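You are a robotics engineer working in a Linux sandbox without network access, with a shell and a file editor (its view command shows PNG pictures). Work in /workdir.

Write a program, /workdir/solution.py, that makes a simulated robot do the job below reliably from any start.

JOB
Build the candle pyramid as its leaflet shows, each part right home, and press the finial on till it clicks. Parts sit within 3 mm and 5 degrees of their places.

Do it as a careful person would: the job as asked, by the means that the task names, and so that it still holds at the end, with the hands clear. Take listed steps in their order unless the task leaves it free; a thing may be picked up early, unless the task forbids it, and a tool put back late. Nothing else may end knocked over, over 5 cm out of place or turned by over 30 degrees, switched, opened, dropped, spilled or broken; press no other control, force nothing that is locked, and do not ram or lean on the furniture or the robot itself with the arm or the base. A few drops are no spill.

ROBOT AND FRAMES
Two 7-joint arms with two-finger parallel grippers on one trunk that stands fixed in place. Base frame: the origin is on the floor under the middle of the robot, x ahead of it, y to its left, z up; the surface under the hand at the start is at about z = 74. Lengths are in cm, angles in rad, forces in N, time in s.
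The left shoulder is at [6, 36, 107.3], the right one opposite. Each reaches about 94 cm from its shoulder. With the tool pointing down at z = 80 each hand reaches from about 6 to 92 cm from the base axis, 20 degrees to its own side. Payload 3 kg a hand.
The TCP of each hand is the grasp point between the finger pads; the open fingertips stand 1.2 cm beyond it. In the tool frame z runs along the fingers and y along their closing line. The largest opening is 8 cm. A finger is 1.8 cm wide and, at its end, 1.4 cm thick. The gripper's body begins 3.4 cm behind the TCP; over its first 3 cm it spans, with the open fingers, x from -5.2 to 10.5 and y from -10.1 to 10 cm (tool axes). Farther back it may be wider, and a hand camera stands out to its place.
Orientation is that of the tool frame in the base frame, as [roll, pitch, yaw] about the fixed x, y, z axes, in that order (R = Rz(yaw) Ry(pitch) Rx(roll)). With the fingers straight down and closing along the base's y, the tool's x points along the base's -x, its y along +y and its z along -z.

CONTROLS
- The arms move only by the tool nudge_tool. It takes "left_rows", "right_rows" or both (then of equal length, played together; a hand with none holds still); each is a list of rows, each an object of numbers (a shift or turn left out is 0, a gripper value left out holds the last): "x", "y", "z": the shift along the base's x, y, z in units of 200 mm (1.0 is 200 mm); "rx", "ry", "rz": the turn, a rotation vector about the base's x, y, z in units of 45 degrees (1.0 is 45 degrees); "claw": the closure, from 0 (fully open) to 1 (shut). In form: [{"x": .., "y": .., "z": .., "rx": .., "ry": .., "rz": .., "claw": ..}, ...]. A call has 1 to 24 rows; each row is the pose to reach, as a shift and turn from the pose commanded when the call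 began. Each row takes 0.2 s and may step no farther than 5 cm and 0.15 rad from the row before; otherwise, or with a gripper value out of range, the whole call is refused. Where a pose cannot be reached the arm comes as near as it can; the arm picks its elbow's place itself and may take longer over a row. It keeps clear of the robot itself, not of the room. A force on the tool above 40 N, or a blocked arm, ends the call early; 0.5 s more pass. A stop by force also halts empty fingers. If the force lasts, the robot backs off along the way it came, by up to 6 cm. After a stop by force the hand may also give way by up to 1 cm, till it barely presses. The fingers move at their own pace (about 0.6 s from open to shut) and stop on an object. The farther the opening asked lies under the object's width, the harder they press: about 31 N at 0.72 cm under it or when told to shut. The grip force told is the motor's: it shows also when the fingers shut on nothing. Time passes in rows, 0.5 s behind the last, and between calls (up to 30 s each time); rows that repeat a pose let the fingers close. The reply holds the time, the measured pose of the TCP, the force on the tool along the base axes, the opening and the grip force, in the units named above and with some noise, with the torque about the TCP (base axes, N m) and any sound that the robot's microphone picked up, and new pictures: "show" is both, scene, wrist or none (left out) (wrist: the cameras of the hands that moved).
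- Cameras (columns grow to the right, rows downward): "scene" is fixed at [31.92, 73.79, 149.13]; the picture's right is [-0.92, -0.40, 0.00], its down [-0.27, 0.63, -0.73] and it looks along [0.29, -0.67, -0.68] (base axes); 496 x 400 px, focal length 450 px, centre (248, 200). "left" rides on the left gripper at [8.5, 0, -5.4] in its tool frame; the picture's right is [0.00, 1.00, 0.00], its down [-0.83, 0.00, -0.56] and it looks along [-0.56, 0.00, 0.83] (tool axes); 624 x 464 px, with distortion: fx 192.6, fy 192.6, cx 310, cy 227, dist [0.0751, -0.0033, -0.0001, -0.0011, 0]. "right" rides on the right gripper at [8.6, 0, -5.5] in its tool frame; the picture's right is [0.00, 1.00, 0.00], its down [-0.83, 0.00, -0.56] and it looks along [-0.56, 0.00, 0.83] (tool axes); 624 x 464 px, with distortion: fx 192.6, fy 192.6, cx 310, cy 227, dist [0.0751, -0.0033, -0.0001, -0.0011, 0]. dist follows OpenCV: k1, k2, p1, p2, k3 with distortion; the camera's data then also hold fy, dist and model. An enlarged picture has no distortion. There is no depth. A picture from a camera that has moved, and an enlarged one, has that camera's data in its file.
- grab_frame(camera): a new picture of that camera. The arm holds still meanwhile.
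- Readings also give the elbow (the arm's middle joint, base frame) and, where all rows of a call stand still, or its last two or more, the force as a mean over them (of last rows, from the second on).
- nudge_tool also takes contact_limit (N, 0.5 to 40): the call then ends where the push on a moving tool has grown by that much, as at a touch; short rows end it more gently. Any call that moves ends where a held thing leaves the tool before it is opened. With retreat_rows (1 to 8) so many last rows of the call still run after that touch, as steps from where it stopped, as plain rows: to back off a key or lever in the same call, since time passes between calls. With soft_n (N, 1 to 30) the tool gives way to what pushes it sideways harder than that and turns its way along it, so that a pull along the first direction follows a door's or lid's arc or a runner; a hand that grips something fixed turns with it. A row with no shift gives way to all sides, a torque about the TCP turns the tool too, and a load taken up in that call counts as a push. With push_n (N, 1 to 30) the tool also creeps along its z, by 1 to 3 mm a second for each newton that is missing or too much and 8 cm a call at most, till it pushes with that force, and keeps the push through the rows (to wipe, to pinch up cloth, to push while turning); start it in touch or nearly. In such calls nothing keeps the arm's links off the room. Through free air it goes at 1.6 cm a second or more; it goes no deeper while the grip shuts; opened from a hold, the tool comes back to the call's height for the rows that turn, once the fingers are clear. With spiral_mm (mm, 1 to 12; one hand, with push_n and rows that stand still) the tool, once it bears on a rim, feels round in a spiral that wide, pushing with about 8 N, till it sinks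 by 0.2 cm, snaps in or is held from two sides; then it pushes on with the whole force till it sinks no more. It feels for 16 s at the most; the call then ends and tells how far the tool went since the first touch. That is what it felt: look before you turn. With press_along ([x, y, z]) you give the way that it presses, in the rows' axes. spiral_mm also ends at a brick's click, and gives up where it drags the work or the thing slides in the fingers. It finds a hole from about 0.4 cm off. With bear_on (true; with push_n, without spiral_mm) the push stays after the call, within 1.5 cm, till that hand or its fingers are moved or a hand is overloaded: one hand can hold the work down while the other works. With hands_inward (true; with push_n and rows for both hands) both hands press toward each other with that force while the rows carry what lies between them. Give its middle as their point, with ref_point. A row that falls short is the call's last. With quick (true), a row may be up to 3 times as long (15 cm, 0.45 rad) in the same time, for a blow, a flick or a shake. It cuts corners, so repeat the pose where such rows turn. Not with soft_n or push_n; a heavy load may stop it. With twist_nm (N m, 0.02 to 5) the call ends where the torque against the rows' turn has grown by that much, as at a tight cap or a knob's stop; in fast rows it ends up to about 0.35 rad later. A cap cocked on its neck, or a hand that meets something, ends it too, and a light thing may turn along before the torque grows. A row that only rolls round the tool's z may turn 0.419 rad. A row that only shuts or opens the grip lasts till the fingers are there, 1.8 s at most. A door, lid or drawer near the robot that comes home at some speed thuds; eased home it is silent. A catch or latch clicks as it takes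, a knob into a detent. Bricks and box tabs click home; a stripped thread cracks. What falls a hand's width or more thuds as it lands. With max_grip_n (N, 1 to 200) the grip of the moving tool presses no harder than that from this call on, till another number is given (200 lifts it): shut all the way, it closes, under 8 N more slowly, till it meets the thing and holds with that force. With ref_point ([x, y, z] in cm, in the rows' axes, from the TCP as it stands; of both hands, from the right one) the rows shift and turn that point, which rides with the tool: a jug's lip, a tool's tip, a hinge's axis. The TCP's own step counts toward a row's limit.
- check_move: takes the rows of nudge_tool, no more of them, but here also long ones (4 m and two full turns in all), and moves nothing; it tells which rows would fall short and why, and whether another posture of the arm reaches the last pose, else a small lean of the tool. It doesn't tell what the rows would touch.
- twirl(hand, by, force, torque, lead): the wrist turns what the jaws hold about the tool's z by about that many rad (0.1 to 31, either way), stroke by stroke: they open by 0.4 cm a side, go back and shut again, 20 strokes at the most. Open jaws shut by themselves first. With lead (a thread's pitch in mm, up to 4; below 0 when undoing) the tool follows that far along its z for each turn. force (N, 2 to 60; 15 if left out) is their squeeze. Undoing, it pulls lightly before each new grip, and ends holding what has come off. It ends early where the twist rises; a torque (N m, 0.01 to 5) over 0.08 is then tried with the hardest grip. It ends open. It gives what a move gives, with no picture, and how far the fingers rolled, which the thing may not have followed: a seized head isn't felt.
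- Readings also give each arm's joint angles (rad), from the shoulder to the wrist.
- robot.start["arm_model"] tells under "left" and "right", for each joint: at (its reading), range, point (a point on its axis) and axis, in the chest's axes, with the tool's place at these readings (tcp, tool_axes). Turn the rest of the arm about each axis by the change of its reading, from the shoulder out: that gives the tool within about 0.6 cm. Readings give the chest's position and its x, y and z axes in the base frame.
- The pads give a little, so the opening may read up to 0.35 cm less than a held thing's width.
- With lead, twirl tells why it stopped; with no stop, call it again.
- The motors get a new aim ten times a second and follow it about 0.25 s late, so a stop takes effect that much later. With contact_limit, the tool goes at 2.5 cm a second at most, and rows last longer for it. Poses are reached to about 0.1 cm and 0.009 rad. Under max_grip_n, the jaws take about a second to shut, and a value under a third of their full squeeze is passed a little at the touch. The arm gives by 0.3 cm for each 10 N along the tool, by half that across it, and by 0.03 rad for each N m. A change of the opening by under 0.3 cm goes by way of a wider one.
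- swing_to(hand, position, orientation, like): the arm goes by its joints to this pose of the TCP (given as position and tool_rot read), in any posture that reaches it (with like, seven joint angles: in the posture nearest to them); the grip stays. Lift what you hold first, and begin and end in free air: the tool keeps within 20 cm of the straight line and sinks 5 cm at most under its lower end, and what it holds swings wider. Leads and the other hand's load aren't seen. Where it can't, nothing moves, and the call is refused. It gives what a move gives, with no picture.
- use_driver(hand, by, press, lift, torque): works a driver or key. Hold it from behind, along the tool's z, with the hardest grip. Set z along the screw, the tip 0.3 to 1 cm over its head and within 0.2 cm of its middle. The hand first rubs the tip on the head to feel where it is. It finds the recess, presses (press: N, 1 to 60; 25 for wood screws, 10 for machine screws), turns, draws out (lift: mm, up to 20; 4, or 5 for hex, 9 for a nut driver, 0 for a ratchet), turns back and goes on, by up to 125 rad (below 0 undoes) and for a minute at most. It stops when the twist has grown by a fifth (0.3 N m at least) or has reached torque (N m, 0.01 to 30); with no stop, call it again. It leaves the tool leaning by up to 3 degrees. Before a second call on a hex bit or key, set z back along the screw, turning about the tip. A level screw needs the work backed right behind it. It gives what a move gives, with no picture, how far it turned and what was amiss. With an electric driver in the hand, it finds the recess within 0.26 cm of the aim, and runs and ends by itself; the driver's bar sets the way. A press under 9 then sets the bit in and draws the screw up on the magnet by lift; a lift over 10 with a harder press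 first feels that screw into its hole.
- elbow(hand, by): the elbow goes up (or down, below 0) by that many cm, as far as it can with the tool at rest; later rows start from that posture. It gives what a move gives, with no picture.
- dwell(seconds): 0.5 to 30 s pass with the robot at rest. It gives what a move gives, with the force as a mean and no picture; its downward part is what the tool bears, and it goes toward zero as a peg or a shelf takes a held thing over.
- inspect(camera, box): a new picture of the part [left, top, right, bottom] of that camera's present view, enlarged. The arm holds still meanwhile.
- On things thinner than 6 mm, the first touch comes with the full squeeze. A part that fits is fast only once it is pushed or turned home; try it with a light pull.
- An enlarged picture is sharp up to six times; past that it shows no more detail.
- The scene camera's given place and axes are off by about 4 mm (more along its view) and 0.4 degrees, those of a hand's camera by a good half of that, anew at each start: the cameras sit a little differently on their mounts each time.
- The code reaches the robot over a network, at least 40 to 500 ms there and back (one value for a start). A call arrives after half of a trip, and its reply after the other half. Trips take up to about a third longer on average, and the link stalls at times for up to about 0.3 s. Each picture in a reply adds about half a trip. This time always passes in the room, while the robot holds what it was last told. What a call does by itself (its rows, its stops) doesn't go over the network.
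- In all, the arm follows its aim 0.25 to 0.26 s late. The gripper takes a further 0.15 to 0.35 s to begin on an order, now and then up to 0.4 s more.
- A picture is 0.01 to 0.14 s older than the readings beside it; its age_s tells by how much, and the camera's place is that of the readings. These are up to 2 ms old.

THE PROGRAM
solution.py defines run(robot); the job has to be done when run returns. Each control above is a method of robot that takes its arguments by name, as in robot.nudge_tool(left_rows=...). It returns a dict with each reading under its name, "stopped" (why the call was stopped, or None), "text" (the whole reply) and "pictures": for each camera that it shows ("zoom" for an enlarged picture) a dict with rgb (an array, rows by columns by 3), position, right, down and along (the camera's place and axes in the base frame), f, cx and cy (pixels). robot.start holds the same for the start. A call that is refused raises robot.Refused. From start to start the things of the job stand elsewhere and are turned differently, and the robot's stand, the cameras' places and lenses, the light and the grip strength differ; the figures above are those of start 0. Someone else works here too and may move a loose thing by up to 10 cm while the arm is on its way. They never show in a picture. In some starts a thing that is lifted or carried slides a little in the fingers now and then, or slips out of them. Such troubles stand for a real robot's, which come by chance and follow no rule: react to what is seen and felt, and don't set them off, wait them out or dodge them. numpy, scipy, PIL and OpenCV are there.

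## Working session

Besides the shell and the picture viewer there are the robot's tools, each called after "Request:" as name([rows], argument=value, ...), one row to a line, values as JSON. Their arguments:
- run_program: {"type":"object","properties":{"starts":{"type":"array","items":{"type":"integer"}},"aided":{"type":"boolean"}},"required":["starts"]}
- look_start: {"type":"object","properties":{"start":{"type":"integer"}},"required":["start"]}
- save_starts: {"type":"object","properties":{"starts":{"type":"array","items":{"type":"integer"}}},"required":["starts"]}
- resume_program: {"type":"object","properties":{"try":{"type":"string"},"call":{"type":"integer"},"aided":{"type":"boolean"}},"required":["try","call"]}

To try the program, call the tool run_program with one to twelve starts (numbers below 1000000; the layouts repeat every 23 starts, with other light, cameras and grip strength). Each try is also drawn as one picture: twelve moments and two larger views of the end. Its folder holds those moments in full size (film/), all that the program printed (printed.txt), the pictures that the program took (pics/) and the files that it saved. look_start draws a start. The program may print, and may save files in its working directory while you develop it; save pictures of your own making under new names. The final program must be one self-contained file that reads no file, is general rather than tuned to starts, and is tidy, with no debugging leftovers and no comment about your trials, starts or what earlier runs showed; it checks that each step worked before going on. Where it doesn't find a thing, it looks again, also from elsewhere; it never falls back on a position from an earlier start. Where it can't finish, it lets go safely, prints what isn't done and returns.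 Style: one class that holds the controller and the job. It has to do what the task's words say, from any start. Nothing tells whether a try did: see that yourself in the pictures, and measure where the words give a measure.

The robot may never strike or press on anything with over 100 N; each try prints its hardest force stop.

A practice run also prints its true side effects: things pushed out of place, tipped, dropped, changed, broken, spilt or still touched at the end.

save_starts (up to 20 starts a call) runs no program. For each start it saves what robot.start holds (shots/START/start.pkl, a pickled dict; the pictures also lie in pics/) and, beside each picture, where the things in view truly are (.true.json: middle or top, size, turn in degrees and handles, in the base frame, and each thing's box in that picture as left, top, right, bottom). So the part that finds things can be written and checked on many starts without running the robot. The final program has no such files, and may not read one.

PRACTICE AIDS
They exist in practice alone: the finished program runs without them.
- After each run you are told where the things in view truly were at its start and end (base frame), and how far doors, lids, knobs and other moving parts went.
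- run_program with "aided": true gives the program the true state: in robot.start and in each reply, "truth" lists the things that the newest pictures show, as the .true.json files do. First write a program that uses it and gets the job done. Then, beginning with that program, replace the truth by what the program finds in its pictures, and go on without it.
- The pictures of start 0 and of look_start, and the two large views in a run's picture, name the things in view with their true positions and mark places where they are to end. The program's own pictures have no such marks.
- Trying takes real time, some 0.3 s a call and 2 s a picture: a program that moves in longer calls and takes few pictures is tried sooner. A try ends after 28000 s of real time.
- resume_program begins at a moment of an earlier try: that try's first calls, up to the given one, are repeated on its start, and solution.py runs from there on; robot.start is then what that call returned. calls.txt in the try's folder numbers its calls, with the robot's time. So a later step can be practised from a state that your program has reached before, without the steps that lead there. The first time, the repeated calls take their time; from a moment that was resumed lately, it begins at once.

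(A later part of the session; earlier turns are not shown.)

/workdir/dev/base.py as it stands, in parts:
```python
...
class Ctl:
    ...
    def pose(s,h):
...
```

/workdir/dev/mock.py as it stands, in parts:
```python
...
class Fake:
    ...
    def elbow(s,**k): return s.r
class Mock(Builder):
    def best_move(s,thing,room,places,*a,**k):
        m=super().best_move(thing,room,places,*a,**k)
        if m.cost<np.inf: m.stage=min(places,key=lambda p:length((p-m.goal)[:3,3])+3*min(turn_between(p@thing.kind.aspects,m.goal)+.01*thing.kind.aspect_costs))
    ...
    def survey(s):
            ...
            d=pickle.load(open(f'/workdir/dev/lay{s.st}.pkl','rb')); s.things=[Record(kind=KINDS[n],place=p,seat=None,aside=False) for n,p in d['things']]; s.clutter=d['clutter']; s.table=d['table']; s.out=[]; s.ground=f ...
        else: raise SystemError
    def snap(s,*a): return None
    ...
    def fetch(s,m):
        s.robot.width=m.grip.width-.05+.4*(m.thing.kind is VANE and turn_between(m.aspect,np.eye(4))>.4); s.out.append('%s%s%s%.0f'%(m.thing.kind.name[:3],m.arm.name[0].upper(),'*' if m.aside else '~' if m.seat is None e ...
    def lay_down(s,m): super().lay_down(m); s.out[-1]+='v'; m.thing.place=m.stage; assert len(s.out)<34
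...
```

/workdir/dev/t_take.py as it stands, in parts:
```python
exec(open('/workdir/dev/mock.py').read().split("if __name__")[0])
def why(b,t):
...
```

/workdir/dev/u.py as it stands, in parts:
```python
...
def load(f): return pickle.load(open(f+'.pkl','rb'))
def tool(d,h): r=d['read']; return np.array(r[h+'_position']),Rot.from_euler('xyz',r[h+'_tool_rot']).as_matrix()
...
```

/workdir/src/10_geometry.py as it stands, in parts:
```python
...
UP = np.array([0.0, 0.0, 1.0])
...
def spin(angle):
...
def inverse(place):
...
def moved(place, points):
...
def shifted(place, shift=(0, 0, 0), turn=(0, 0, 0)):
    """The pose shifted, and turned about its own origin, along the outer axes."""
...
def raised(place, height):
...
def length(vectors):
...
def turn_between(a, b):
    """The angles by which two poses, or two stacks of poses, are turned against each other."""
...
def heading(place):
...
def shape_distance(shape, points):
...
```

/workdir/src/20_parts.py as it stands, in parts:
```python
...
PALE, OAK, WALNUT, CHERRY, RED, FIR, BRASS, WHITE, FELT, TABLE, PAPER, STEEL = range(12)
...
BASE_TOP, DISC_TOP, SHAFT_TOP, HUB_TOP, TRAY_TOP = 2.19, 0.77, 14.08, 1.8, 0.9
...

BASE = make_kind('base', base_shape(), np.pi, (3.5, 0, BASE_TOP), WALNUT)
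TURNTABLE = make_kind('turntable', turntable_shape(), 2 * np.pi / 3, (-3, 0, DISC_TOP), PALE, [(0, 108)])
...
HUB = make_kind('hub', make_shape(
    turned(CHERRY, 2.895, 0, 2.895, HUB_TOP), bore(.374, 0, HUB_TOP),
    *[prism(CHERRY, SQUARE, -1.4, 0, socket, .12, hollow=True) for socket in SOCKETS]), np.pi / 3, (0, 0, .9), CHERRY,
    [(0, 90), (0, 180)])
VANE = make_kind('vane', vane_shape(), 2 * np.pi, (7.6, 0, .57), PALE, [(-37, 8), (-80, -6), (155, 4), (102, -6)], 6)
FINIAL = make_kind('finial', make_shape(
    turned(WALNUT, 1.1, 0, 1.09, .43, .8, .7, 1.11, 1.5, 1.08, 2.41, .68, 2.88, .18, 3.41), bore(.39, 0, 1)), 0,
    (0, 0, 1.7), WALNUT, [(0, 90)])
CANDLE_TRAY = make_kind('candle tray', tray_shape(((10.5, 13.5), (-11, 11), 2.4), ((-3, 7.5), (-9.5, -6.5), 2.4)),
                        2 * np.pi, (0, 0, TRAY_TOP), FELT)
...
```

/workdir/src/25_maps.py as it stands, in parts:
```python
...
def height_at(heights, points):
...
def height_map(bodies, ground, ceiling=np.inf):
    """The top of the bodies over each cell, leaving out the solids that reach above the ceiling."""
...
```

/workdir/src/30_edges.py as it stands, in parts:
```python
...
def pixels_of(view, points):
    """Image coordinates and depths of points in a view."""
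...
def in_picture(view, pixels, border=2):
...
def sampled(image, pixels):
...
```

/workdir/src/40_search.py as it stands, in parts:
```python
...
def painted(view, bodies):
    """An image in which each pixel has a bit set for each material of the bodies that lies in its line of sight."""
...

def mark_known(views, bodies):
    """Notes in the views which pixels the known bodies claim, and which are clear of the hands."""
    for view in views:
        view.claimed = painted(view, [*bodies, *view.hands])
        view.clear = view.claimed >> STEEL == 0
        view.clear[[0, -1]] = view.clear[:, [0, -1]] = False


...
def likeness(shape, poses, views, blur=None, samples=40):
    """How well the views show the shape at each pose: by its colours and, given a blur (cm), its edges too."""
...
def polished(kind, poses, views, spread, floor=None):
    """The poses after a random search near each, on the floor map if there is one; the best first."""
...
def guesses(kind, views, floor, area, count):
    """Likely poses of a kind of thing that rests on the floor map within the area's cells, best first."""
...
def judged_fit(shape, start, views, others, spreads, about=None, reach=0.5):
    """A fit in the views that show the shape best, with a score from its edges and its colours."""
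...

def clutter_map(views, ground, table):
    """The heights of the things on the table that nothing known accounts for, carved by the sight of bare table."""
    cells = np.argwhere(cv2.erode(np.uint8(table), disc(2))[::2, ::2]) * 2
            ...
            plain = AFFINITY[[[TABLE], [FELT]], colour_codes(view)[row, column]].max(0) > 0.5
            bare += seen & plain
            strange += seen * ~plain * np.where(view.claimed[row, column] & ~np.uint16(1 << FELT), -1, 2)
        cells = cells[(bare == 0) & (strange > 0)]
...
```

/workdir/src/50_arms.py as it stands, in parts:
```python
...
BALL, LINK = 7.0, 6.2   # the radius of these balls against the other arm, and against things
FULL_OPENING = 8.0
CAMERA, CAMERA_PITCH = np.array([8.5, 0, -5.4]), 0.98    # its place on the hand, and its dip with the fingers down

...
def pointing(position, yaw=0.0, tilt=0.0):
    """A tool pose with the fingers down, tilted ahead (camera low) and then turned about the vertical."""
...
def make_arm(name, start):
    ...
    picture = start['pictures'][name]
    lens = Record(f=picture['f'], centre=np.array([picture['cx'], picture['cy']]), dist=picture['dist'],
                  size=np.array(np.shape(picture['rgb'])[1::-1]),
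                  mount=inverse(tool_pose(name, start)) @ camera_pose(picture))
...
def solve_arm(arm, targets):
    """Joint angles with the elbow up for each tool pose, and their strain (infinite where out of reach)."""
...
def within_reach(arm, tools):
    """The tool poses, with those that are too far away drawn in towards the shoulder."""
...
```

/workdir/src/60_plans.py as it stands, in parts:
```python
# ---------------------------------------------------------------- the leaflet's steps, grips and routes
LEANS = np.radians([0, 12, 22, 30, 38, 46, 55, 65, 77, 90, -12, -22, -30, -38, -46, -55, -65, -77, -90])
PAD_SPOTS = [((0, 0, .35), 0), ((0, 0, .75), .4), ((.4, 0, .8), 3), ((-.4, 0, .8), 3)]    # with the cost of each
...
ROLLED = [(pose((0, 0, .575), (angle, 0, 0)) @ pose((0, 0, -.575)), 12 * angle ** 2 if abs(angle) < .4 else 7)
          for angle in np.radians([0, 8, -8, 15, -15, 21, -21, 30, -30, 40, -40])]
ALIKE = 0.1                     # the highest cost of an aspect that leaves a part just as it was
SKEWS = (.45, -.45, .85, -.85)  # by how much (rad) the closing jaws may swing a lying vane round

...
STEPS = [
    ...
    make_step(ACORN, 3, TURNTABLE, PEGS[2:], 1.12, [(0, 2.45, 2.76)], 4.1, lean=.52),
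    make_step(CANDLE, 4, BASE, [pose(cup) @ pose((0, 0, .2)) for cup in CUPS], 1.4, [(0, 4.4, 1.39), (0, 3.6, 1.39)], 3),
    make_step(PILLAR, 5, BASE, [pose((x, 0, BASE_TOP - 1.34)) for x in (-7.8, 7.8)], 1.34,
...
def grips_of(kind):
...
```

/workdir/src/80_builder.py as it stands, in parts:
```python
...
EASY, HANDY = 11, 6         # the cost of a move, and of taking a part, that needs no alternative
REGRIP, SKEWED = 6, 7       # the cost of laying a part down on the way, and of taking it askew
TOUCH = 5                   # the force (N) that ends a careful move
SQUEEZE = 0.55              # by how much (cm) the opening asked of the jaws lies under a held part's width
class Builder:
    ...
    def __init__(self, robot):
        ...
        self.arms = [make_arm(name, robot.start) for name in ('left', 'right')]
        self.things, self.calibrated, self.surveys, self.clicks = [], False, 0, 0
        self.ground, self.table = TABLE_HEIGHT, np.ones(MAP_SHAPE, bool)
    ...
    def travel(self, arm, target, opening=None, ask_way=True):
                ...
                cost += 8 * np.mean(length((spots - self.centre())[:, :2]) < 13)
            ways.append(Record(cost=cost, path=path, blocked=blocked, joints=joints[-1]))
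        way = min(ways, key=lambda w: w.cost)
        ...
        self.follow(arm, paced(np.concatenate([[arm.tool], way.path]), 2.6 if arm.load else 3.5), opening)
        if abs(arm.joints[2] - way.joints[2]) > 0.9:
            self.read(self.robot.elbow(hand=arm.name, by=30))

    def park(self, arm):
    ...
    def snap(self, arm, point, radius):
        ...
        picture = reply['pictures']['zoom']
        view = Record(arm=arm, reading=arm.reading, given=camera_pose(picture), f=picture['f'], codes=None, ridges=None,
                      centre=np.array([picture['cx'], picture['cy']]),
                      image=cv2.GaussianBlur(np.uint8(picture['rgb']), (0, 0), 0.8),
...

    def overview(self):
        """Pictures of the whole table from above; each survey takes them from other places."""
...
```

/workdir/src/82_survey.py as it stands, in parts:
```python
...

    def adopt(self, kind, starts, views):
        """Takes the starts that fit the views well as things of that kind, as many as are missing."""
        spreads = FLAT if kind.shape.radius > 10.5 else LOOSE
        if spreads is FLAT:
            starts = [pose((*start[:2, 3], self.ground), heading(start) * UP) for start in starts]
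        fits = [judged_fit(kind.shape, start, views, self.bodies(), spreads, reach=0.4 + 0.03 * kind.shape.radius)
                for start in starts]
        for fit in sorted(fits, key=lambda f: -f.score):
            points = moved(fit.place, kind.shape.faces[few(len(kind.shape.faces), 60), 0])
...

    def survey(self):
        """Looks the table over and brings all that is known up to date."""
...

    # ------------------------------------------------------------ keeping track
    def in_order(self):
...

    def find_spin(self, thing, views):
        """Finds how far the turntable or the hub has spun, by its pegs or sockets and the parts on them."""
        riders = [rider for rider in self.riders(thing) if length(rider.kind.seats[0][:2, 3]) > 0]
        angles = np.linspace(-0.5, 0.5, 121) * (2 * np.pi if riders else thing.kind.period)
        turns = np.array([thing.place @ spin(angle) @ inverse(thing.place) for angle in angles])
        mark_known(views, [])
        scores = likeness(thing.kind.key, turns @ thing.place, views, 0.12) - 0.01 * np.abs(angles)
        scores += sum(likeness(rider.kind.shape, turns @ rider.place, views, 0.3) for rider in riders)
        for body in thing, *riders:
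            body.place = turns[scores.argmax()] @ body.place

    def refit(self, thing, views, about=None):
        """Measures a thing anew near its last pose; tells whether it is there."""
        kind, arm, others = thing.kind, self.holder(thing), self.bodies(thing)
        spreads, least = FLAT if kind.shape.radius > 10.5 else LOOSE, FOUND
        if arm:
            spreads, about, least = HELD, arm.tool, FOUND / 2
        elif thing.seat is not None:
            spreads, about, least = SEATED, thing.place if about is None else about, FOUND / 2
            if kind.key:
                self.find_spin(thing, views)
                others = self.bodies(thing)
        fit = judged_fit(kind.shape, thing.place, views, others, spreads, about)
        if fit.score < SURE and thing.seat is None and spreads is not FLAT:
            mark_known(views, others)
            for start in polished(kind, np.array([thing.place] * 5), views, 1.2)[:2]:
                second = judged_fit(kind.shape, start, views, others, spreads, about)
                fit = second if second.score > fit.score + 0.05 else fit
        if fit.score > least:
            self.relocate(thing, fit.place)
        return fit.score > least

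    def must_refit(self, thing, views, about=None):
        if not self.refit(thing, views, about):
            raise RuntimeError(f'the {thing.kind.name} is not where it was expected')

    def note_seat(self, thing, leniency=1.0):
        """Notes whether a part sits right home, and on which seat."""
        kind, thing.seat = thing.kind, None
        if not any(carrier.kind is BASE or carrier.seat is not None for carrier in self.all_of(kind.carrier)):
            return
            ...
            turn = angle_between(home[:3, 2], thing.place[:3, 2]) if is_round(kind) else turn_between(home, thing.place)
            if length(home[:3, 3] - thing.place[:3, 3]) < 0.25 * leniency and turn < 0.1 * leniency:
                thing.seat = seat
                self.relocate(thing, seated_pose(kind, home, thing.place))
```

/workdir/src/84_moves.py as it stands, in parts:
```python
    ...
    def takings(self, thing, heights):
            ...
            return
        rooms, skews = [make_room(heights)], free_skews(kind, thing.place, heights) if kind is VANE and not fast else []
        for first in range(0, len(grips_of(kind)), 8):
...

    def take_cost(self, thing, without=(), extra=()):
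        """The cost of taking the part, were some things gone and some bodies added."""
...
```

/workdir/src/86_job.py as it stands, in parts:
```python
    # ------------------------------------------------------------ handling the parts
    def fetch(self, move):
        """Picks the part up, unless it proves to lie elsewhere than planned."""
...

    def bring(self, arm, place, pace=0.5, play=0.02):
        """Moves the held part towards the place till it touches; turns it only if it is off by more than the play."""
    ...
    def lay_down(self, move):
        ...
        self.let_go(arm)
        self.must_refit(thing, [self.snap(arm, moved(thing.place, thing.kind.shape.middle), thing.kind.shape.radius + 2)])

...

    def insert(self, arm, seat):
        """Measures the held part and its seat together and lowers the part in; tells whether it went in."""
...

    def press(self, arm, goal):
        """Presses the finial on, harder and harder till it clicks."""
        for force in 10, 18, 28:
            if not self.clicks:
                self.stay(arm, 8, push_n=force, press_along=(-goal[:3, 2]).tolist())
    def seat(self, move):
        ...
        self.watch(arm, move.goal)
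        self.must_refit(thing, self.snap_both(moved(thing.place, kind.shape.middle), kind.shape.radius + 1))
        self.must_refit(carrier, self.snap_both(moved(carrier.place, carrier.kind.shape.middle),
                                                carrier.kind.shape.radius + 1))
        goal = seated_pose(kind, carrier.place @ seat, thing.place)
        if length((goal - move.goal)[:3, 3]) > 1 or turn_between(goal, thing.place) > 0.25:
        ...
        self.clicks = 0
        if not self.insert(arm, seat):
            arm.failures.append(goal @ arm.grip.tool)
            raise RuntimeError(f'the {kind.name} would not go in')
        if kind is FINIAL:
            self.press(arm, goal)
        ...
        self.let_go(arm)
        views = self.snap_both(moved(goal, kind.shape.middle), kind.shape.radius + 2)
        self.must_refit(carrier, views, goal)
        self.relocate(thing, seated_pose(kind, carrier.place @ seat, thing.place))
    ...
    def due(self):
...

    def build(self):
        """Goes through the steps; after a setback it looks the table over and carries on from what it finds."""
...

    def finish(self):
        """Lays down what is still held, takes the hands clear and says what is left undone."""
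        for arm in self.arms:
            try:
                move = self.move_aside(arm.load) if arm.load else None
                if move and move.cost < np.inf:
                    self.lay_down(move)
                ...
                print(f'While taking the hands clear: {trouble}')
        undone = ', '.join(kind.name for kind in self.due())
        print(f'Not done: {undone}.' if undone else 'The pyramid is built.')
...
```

```bash
cd /workdir; cat > dev/ed.py <<'EOF'
def sub(f,a,b,n=1):
    f='/workdir/src/'+f if '/' not in f else f
    s=open(f).read(); assert s.count(a)>=1,(f,a); assert n==0 or s.count(a)==n,(f,a,s.count(a)); open(f,'w').write(s.replace(a,b))
def swap(f,start,end,new):
    """replaces from the start marker up to (not including) the end marker"""
    f='/workdir/src/'+f if '/' not in f else f
    s=open(f).read(); assert s.count(start)==1,(start,s.count(start)); i=s.index(start); j=s.index(end,i+1) if end else len(s); open(f,'w').write(s[:i]+new+s[j:])
EOF
python - <<'EOF'
exec(open('/workdir/dev/ed.py').read())
f='20_parts.py'
sub(f,"    [(0, 90), (0, 180)])\nVANE","    [(0, 90)])\nVANE")
sub(f,"np.pi, (3.5, 0, BASE_TOP), WALNUT)","np.pi, (0, 8, BASE_TOP), WALNUT)")
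f='60_plans.py'
sub(f,"LEANS = np.radians([0, 12, 22, 30, 38, 46, 55, 65, 77, 90, -12, -22, -30, -38, -46, -55, -65, -77, -90])",
"LEANS = np.radians([0, *np.outer([6, 12, 18, 24, 30, 38, 46, 55, 65, 77, 90], [1, -1]).flat])")
sub(f,"np.radians([0, 8, -8, 15, -15, 21, -21, 30, -30, 40, -40])","np.radians([0, *np.outer([4, 9, 15, 21, 30, 40], [1, -1]).flat])")
sub(f,"""ALIKE = 0.1                     # the highest cost of an aspect that leaves a part just as it was
""","""ALIKE, DRAWN = 0.1, 0.35        # the highest cost of an aspect for a part in a rack, and if the rack is drawn in
""")
sub(f,"[(0, 4.4, 1.39), (0, 3.6, 1.39)], 3),","\n              [(0, 4.4, 1.39), (0, 5.2, 1.39), (0, 3.6, 1.39)], 3),")
sub(f,"1.4, \n","1.4,\n")
f='84_moves.py'
swap(f,"        rooms, skews = [make_room","    def take_cost",'''        room = make_room(heights)
        ways = [Record(cost=0, room=room, most=ALIKE if fast else np.inf, skew=0.0)]
        if kind is VANE and not fast:
            around = make_room(np.maximum(heights, own))
            ways += [Record(cost=AWKWARD * np.sqrt(abs(skew)), room=around, most=np.inf, skew=skew)
                     for skew in free_skews(kind, thing.place, heights)]
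        elif kind is VANE and thing.seat is None:
            ways.append(Record(cost=AWKWARD, room=room, most=DRAWN, skew=0.0))
        for first in range(0, len(grips_of(kind)), 8):
            grips = grips_of(kind)[first:first + 8]
            costs = np.full((2, len(grips)), np.inf)
            aspects, skews = np.zeros(costs.shape, int), np.zeros(costs.shape)
            for way in ways:
                if costs.min() > way.cost + 2:
                    cost, aspect = (a[:, 0] for a in handling(self.arms, way.room, kind, [thing.place], grips, way.most, way.skew))
                    better = cost + way.cost < costs
                    costs[better], aspects[better], skews[better] = cost[better] + way.cost, aspect[better], way.skew
            yield Record(grips=grips, costs=costs + [grip.cost for grip in grips], aspects=aspects, skews=skews)

''')
f='80_builder.py'
sub(f,"REGRIP, SKEWED = 6, 7       # the cost of laying a part down on the way, and of taking it askew","REGRIP, AWKWARD = 6, 7      # the cost of laying a part down on the way, and of a grip that does not suit its lie")
sub(f,"""        if abs(arm.joints[2] - way.joints[2]) > 0.9:
            self.read(self.robot.elbow(hand=arm.name, by=30))
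""","""        self.straighten(arm, headroom(room.travel, moved(arm.tool, points)))

    def straighten(self, arm, clearance):
        \"\"\"Brings the arm back to the posture that its moves are planned for, if it has strayed from it.\"\"\"
        (joints,), (strain,) = solve_arm(arm, arm.reading[None])
        stray = np.abs(joints - arm.joints)[:3].max()
        if strain < np.inf and stray > 0.3:
            aim = arm.tool
            if clearance > 4 + 6 * stray and not arm.load:
                self.read(self.robot.swing_to(
                    hand=arm.name, position=arm.reading[:3, 3].tolist(), like=joints.tolist(),
                    orientation=Rotation.from_matrix(arm.reading[:3, :3]).as_euler('xyz').tolist()))
            else:
                self.read(self.robot.elbow(hand=arm.name, by=30))
""".replace("            aim = arm.tool\n",""))
sub(f,"blocked=blocked, joints=joints[-1]))","blocked=blocked))")
sub(f,"f=picture['f'], codes=None, ridges=None,\n                      centre=np.array([picture['cx'], picture['cy']]),","f=picture['f'],\n                      centre=np.array([picture['cx'], picture['cy']]), codes=None, ridges=None, surface=None,")
sub(f,"""    def overview(self):""","""    def sound(self, point):
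        \"\"\"A picture from above the point that also holds, from a second one beside it, the heights that it shows.\"\"\"
        arm = self.arms[bool(point[1] < 0)]
        self.travel(arm, pointing((*point[:2], self.ground + 26)))
        view = self.snap(arm, point, 16)
        self.move(arm, shifted(arm.tool, (0, -5 * arm.side, 0)), 2.5)
        view.surface = surface_heights(view, self.snap(arm, point, 16), self.ground)
        return view

    def overview(self):""")
f='40_search.py'
sub(f,'''def mark_known(views, bodies):
    """Notes in the views which pixels the known bodies claim, and which are clear of the hands."""
    for view in views:
        view.claimed = painted(view, [*bodies, *view.hands])
        view.clear = view.claimed >> STEEL == 0
''','''def mark_known(views, bodies, covers=()):
    """Notes in the views which pixels the known bodies claim, and which are clear of the hands and the covers."""
    for view in views:
        view.claimed = painted(view, [*bodies, *view.hands])
        view.clear = (view.claimed >> STEEL == 0) & (painted(view, covers) == 0)
''')
sub(f,'''def clutter_map(views, ground, table):
    """The heights of the things on the table that nothing known accounts for, carved by the sight of bare table."""''','''def surface_heights(view, second, ground):
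    """For each pixel of a view, the height at which a second view shows the same texture; infinite if at none."""
    def texture(image):
        tones = np.log(np.float32(image).sum(-1) + 30)
        tones -= cv2.blur(tones, (15, 15))
        return tones / np.sqrt(cv2.blur(tones * tones, (15, 15)) + 1e-4)

    pixels = np.dstack(np.indices(view.clear.shape)[::-1])[::2, ::2]
    rays = np.dstack([(pixels - view.centre) / view.f, np.ones(pixels.shape[:2])]) @ view.place[:3, :3].T
    own, other = texture(view.image)[::2, ::2], texture(second.image) * second.clear
    eye, levels = view.place[:3, 3], ground + np.arange(-1, 16, 0.3)
    matches = np.array([
        cv2.blur(own * sampled(other, pixels_of(second, eye + rays * (level - eye[2]) / rays[..., 2:])[0]), (9, 9))
        for level in levels])
    heights = np.float32(np.where(matches.max(0) > 0.6, levels[matches.argmax(0)], np.inf))
    return cv2.resize(cv2.medianBlur(heights, 5), view.clear.shape[::-1], interpolation=cv2.INTER_NEAREST)


def clutter_map(views, ground, table):
    """The heights of the things on the table that nothing known accounts for, carved by the sight of bare table
    and of lower surfaces."""''')
sub(f,"""            bare += seen & plain
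""","""            bare += seen & (plain | (view.surface is not None and view.surface[row, column] < height - 0.6))
""")
f='82_survey.py'
sub(f,"""        spreads = FLAT if kind.shape.radius > 10.5 else LOOSE
        if spreads is FLAT:
            starts = [pose((*start[:2, 3], self.ground), heading(start) * UP) for start in starts]
        fits = [judged_fit(kind.shape, start, views, self.bodies(), spreads, reach=0.4 + 0.03 * kind.shape.radius)
                for start in starts]
""","""        fits = [self.free_fit(kind, start, views, self.bodies()) for start in starts]
""")
sub(f,"""    def adopt(self""","""    def free_fit(self, kind, start, views, others):
        \"\"\"A fit of a thing that is neither held nor seated; all but the parts stand flat on the table.\"\"\"
        spreads = LOOSE if kind.carrier else FLAT
        if spreads is FLAT:
            start = pose((*start[:2, 3], self.ground), heading(start) * UP)
        return judged_fit(kind.shape, start, views, others, spreads, reach=0.4 + 0.03 * kind.shape.radius)

    def adopt(self""")
swap(f,"    def survey(self):","    # ------------------------------------------------------------ keeping track",'''    def find_base(self, views):
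        """Finds the base again, wherever it now stands with all that sits on it."""
        base = self.all_of(BASE)[0]
        if not self.refit(base, views):
            mark_known(views, [])
            fits = [self.free_fit(BASE, start, views, [])
                    for start in guesses(BASE, views, height_map([], self.ground), self.table, 12)[:4]]
            fit = max(fits, key=lambda f: f.score, default=None)
            if not fit or fit.score < FOUND / 2:
                raise RuntimeError('the base is not in sight')
            self.relocate(base, min(fit.place, fit.place @ spin(np.pi), key=lambda p: turn_between(p, base.place)))

    def survey(self):
        """Looks the table over and brings all that is known up to date; where a part lies close to an unknown
        thing, it also takes that thing's heights."""
        views = self.overview()
        if not self.calibrated:
            self.first_look(views)
        self.find_base(views)
        for thing in self.in_order()[1:]:
            if not self.holder(thing) and not self.refit(thing, views):
                self.forget(thing)
        self.take_stock(views)
        for thing in self.all_of(*STEPS):
            if not self.holder(thing):
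                self.note_seat(thing, 2.0)
        near, sounded = cv2.dilate(self.clutter, np.ones((81, 81))), []
        for point in [moved(thing.place, thing.kind.shape.middle) for thing in self.loose(*STEPS)]:
            if height_at(near, point) > self.ground + 4 and all(length(point - other) > 9 for other in sounded):
                sounded.append(point)
                views.append(self.sound(point))
        if sounded:
            mark_known(views, self.bodies())
            self.clutter = clutter_map(views, self.ground, self.table)

''')
swap(f,"    def find_spin(self","    def must_refit",'''    def find_spin(self, thing, views):
        """Finds how far the turntable or the hub has spun, by its pegs or sockets and the parts on them, from
        the views that show them all; in doubt it has not spun."""
        key = moved(thing.place, thing.kind.key.edges[:, 0])
        views = [view for view in views if in_picture(view, pixels_of(view, key)[0]).all()]
        riders = [rider for rider in self.riders(thing) if length(rider.kind.seats[0][:2, 3]) > 0]
        angles = np.linspace(-0.5, 0.5, 181) * (2 * np.pi if riders else thing.kind.period)
        turns = np.array([thing.place @ spin(angle) @ inverse(thing.place) for angle in angles])
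        mark_known(views, [], [(arm.load.kind.shape, arm.load.place) for arm in self.arms if arm.load])
        scores = likeness(thing.kind.key, turns @ thing.place, views, 0.12) + 0.01
        scores += sum(likeness(rider.kind.shape, turns @ rider.place, views, 0.3) for rider in riders)
        best = np.argmax(scores * (1 + 0.2 * np.exp(-np.square(angles / 0.15))))
        for body in thing, *riders:
            body.place = turns[best] @ body.place

    def refit(self, thing, views, about=None):
        """Measures a thing anew near its last pose; tells whether it is there."""
        kind, arm = thing.kind, self.holder(thing)
        if thing.seat is not None and kind.key:
            self.find_spin(thing, views)
        others = self.bodies(thing)

        def fitted(start):
            if arm:
                return judged_fit(kind.shape, start, views, others, HELD, arm.tool)
            if thing.seat is not None:
                return judged_fit(kind.shape, start, views, others, SEATED, thing.place if about is None else about)
            return self.free_fit(kind, start, views, others)

        fit = fitted(thing.place)
        if fit.score < (SURE if kind.carrier else FOUND) and thing.seat is None:
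            mark_known(views, others)
            for start in polished(kind, np.array([thing.place] * 5), views, 1.2)[:2]:
                second = fitted(start)
                fit = second if second.score > fit.score + 0.05 else fit
        found = fit.score > (FOUND if thing.seat is None and not arm else FOUND / 2)
        if found:
            self.relocate(thing, fit.place)
        return found

''')
sub(f,"""            if length(home[:3, 3] - thing.place[:3, 3]) < 0.25 * leniency and turn < 0.1 * leniency:
                thing.seat = seat
                self.relocate(thing, seated_pose(kind, home, thing.place))
""","""            if length(home[:3, 3] - thing.place[:3, 3]) < 0.25 * leniency and turn < 0.1 * leniency:
                thing.seat = seat
                if kind is not VANE:
                    self.relocate(thing, seated_pose(kind, home, thing.place))
""")
f='86_job.py'
swap(f,"    def fetch(self","    def bring(",'''    def look_at(self, arm, thing, margin=1.0):
        return self.snap(arm, moved(thing.place, thing.kind.shape.middle), thing.kind.shape.radius + margin)

    def look_both(self, thing, margin=1.0):
        return [self.look_at(arm, thing, margin) for arm in self.arms]

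    def close_on(self, move):
        """Comes down on the part and closes the jaws; tells whether it lay as planned."""
        arm, thing, kind = move.arm, move.thing, move.thing.kind

        def aim():
            return shifted(thing.place @ move.aspect @ move.grip.tool, turn=move.skew * UP)

        planned, opening = aim(), opening_for(kind, move.skew)
        self.travel(arm, raised(planned, 7), opening)
        for height, pace in (3, 0.5), (0, 0.3):
            self.must_refit(thing, [self.look_at(arm, thing)])
            if length((aim() - planned)[:3, 3]) > 0.8 or turn_between(aim(), planned) > 0.3:
                return False
            self.feel(arm, raised(aim(), arm.tool[2, 3] - aim()[2, 3]))
            if self.feel(arm, raised(aim(), height), pace) > 0.6:
                arm.failures.append(planned)
                raise RuntimeError(f'something is in the way of the {kind.name}')
        self.stay(arm, 2, move.grip.width - SQUEEZE)
        if not -0.4 < arm.opening - move.grip.width < 0.55:
            arm.failures.append(planned)
            self.stay(arm, 2, opening)
            raise RuntimeError(f'the fingers did not get a good hold of the {kind.name}')
        return True

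    def draw_in(self, arm, thing, tool):
        """Swings the hand about its wrist till it is turned like the tool pose, so that a vane that it holds askew
        no longer binds in its rack; that draws the tray a little nearer."""
        shift = WRIST * (tool - arm.tool)[:3, 2] * (1, 1, 0)
        self.move(arm, shifted(tool, shift), 0.3)
        tray = self.all_of(thing.kind.tray)[0]
        on_tray = [other for other in self.loose(*STEPS) if shape_distance(
            tray.kind.shape, moved(inverse(tray.place) @ other.place, other.kind.shape.hull)).min() < 0.2]
        for other in tray, *on_tray:
            other.place = shifted(other.place, shift)

    def fetch(self, move):
        """Picks the part up, unless it proves to lie elsewhere than planned, and measures how it is held."""
        arm, thing, kind = move.arm, move.thing, move.thing.kind
        if not self.close_on(move):
            return
        miss = moved(inverse(thing.place @ move.aspect @ move.grip.tool), arm.tool[:3, 3]) * (1, 0, 1)
        wedged = kind is VANE and arm.opening > move.grip.width + 0.12
        if kind is VANE and self.stands_fast(thing) and turn_between(move.aspect, np.eye(4)) > 0.1:
            self.draw_in(arm, thing, thing.place @ move.grip.tool)
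            wedged = False
        hold = (move.aspect @ move.grip.tool if kind.key or wedged else move.grip.tool) @ pose(miss)
        arm.load, arm.grip = thing, Record(tool=hold, width=move.grip.width, cost=0)
        thing.seat, thing.aside = None, move.aside
        self.move(arm, raised(arm.tool, 3.5), 0.7)
        self.must_refit(thing, [self.look_at(arm, thing)])

    def clings(self, arm, thing):
        """Whether the part has gone along with one of the opened fingers."""
        gap = arm.tool[:3, 1] * (arm.opening - arm.grip.width) / 2
        places = np.array([shifted(thing.place, side * gap) for side in (0, 1, -1)])
        scores = likeness(thing.kind.shape, places, [self.look_at(arm, thing)], 0.15, 200)
        return scores[1:].max() > 1.15 * scores[0]

    def let_go(self, arm):
        """Opens the jaws and rises; a part that clings to a finger is first gripped and let go anew."""
        thing, arm.load = arm.load, None
        self.stay(arm, 2, thing.kind.opening)
        for _ in range(3):
            if not self.clings(arm, thing):
                break
            self.stay(arm, 2, arm.grip.width - SQUEEZE)
            self.stay(arm, 2, thing.kind.opening)
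        self.feel(arm, raised(arm.tool, 5))

''')
sub(f,"self.must_refit(thing, [self.snap(arm, moved(thing.place, thing.kind.shape.middle), thing.kind.shape.radius + 2)])","self.must_refit(thing, [self.look_at(arm, thing, 2)])")
swap(f,"    def insert(self","    def press(",'''    def seat_views(self, kind, goal):
        """Pictures from both hands of a seat and of a part over it, wide enough to show how its carrier has spun."""
        carrier = self.carrier(kind)
        if carrier.kind is TURNTABLE and kind is not HUB:
            return self.snap_both(moved(carrier.place, 3 * UP), 7)
        return self.snap_both(moved(goal, (kind.depth + 0.5) * UP), min(kind.shape.radius, 5) + 1)

    def insert(self, arm, seat):
        """Measures the held part and its seat together and lowers the part in, again and again till it goes in;
        tells whether the seat has stayed under the part."""
        thing, kind = arm.load, arm.load.kind
        carrier, entered = self.carrier(kind), min(kind.depth - 0.45, 0.8)

        def goal(height=0.0):
            return seated_pose(kind, carrier.place @ seat, thing.place) @ pose(height * UP)

        for attempt in range(6):
            if self.bring(arm, goal(kind.depth + 0.6)) > 1:
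                break
            views = self.seat_views(kind, goal())
            self.must_refit(carrier, views, goal())
            self.must_refit(thing, views)
            if length((goal(kind.depth + 0.6) - thing.place)[:3, 3]) > 1.2:
                self.feel(arm, raised(arm.tool, 3))
                return False
            self.bring(arm, goal(kind.depth + 0.35))
            self.bring(arm, goal(-0.3), 0.14, np.inf)
            if attempt > 2 * (carrier.kind is TURNTABLE) and self.height_over(arm, goal()) > entered:
                self.stay(arm, 4, push_n=8, spiral_mm=2, press_along=(-goal()[:3, 2]).tolist())
                self.bring(arm, goal(-0.3), 0.14, np.inf)
            if self.height_over(arm, goal()) < entered:
                return True
            self.feel(arm, raised(arm.tool, kind.depth + 0.4 - self.height_over(arm, goal())))
        arm.failures.append(goal() @ arm.grip.tool)
        raise RuntimeError(f'the {kind.name} would not go in')

''')
sub(f,"""        self.must_refit(thing, self.snap_both(moved(thing.place, kind.shape.middle), kind.shape.radius + 1))
        self.must_refit(carrier, self.snap_both(moved(carrier.place, carrier.kind.shape.middle),
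                                                carrier.kind.shape.radius + 1))
""","""        self.must_refit(thing, self.look_both(thing))
        self.must_refit(carrier, self.look_both(carrier, 1 if carrier.kind is not HUB else 6))
""")
sub(f,"""        if not self.insert(arm, seat):
            arm.failures.append(goal @ arm.grip.tool)
            raise RuntimeError(f'the {kind.name} would not go in')
""","""        if not self.insert(arm, seat):
            return
""")
sub(f,"""        for force in 10, 18, 28:
""","""        self.stay(arm, 2, 0.0)
        for force in 10, 18, 28:
""")
sub(f,"""        views = self.snap_both(moved(goal, kind.shape.middle), kind.shape.radius + 2)
""","""        views = self.snap_both(moved(goal, kind.shape.middle), max(kind.shape.radius + 2, 8 * bool(carrier.kind.key)))
""")
swap(f,"    def build(self","    def finish(",'''    def free_hands(self):
        """Lifts the hands off what they may touch, and lays down what they hold."""
        for arm in self.arms:
            if arm.tool[2, 3] < self.ground + 24:
                self.feel(arm, within_reach(arm, raised(arm.tool, 4)[None])[0])
        for arm in self.arms:
            move = self.move_aside(arm.load) if arm.load else None
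            if move and move.cost < np.inf:
                self.lay_down(move)

    def attempt(self, action):
        """Carries out the action; tells whether that went without a setback."""
        try:
            action()
        except (RuntimeError, self.robot.Refused) as trouble:
            print(f'Setback: {trouble}')
            return False
        return True

    def work(self):
        """Looks the table over, from elsewhere too if parts are missing, and goes through the steps that are left."""
        self.survey()
        if self.surveys == 1 and any(self.missing(kind) for kind in STEPS):
            self.survey()
        while self.due() and self.moves < MOST_MOVES:
            self.moves += 1
            self.advance()

    def build(self):
        """Does the job; after a setback it frees its hands and carries on from what it then finds."""
        for _ in range(MOST_SETBACKS):
            if self.attempt(self.work):
                break
            self.attempt(self.free_hands)
        self.finish()

''')
swap(f,"    def finish(","        undone =",'''    def finish(self):
        """Lays down what is still held, takes the hands clear and says what is left undone."""
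        self.attempt(self.free_hands)
        for arm in self.arms:
            self.attempt(lambda: self.park(arm))
''')
f='80_builder.py'
sub(f,"self.things, self.calibrated, self.surveys, self.clicks = [], False, 0, 0","self.things, self.calibrated, self.surveys, self.moves, self.clicks = [], False, 0, 0, 0")
sub(f,"TOUCH = 5 ","MOST_MOVES, MOST_SETBACKS = 120, 14\nTOUCH = 5 ")
sub('50_arms.py',"FULL_OPENING = 8.0\n","FULL_OPENING, WRIST = 8.0, 20.7    # the widest opening, and how far the wrist lies behind the TCP\n")
m='/workdir/dev/mock.py'
sub(m,"    def best_move(s,thing,room,places,*a,**k):\n        m=super().best_move(thing,room,places,*a,**k)","    def clings(s,*a): return False\n    def straighten(s,*a): pass\n    def best_move(s,thing,room,places,*a,**k):\n        m=super().best_move(thing,room,places,*a,**k)")
sub(m,"'%s%s%s%.0f'%(m.thing.kind.name[:3],m.arm.name[0].upper(),","'%s%s%s%.0f'%(m.thing.kind.name[:3],m.arm.name[0].upper()+('/' if m.skew else '')+('D' if s.stands_fast(m.thing) and m.thing.kind is VANE and turn_between(m.aspect,np.eye(4))>.1 else ''),")
sub(m,"else: raise SystemError","elif s.surveys==0: raise SystemError")
EOF
cat src/*.py | python -c "import ast,sys;ast.parse(sys.stdin.read())"; export OMP_NUM_THREADS=1; (python dev/mock.py 0 1 2 3 4 5 6 7 8 9 10 11 > /tmp/t1.txt 2>&1 &  python dev/mock.py 12 13 14 15 16 17 18 19 20 21 22 > /tmp/t2.txt 2>&1; wait); cat /tmp/t1.txt /tmp/t2.txt | grep -v 'is built'
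```

```text
Still running in the background as job /tmp/bash_jobs.1000/831a2f5c68c1 (pid 1983).
```

```bash
cd /workdir; ls; cat /tmp/bash_jobs.1000/831a2f5c68c1/rc; cat /tmp/bash_jobs.1000/831a2f5c68c1/stderr | tail -20; cat /tmp/bash_jobs.1000/831a2f5c68c1/stdout | tail -50; ps aux | grep python | head; wc -l src/*.py
```

```text
dev
pics
runs
shots
solution.py
src
start0
agent     2123  0.0  0.0   4320  2696 ?        S    13:21   0:00 grep python
     9 src/00_head.py
   256 src/10_geometry.py
   120 src/20_parts.py
    31 src/25_maps.py
   132 src/30_edges.py
   311 src/40_search.py
   142 src/50_arms.py
   202 src/60_plans.py
   230 src/80_builder.py
   186 src/82_survey.py
   133 src/84_moves.py
   241 src/86_job.py
  1993 totalcat: /tmp/bash_jobs.1000/831a2f5c68c1/rc: No such file or directory
```

```bash
cat /tmp/t1.txt | cut -c1-220 | head -100; echo ------; cat /tmp/t2.txt | cut -c1-220 | head -100
```

```text
0 cpu 399 sim 751 bad 0 vanL*17v vanL*18v vanL*18v vanL*18v vanL*18v vanL*18v vanL*18v vanL*18v vanL*18v vanL*18v vanL*18v vanL*18v vanL*18v vanL*18v vanL*18v vanL*18v vanL*18v vanL*18v vanL*18v vanL*18v vanL*18v vanL*18
The pyramid is built.
1 cpu 33 sim 777 bad 7 turL0 acoL3 toaR2p firL8p canL1 canL0p canL0 canL1 pilL0p pilL0 briR2p hubR1 vanR2 vanR2 vanR2 vanR6 vanL3p vanL3p finR0ppp
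------
Setback: no grip brings the vane home
12 cpu 98 sim 803 bad 4 turL0 firL6 acoL5p? pilL*15v canL*26v toaL13 canL0 canL5p canL0 canL2 vanR*13pv pilL0 pilL4 briR2p hubR2 vanL2p vanL2p vanR2p vanL3p vanR~13v vanL3p
The pyramid is built.
13 cpu 72 sim 869 bad 37 vanR*17v turL0 firL6 toaL5 acoR2p canL0p canL0 canL0 canL1p pilR0p pilL*14v vanL*21pv pilL3 briR1p hubR1 vanR2 vanR2 vanR3 vanR4 vanL3p vanL7 finR0ppp
The pyramid is built.
14 cpu 38 sim 765 bad 0 turL0p acoR3p toaL2 firL8 canL0 canL0 canL0 canL0 pilL0 pilL0p briR0p hubR0 vanR3 vanL4p vanR3p vanR2 vanR3 vanL4p finL0pp
The pyramid is built.
15 cpu 51 sim 831 bad 0 vanR*22v turL0 firR3p toaR2 acoL2p canL0 canL0 canL0p canL0p pilL0 pilL0 briR2p hubR1 vanR2 vanR2 vanR2p vanR3 vanL3p vanR~19v vanR4p finR7pp
The pyramid is built.
16 cpu 34 sim 799 bad 44 turL0 firL3 acoR2p toaL7p canL0p canL0 canL0 canL0 pilL0 pilL0 briR0p hubL0p vanL4 vanR2p vanR2 vanL2p vanR2p vanR4 finL0ppp
The pyramid is built.
17 cpu 48 sim 820 bad 49 vanL/*26v turL1 acoL3 toaL7p firL6? canL0 canL0 canL0 canL0 pilL0 pilL0p briR3p hubR1 vanR2 vanR3 vanL2p vanL3 vanR4p vanR10v vanL3p finR1ppp
Setback: no grip brings the fir tree home
18 cpu 9 sim 130 bad 0 turL1 acoL5 toaL5
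The pyramid is built.
19 cpu 50 sim 833 bad 0 turL0 toaR3p acoL2 firL4p canL1 canL0 canL0 canL2 pilL0 pilL2 briR5p hubL1p vanR3p vanL8pv vanR4 vanL2p vanL3 vanL3p vanL5 finR1ppp
The pyramid is built.
20 cpu 52 sim 809 bad 0 vanR/*32v turL0 acoR5p toaL7p firL8p? canL0 canL0 canL0p canL0 pilL0 pilL0p briR2p hubR0 vanR2 vanR2 vanL2p vanR2p vanR3 vanR/12 finR1pp
The pyramid is built.
21 cpu 111 sim 860 bad 12 vanL*17v turL0 toaL2 firL8p? acoL5 canL0 canL0p canL0 canL0 pilL0p pilL0 briR2p hubR2 vanL7p vanR2p vanL2p vanL3 vanR3p vanR/19v vanR3p finR0pp
```

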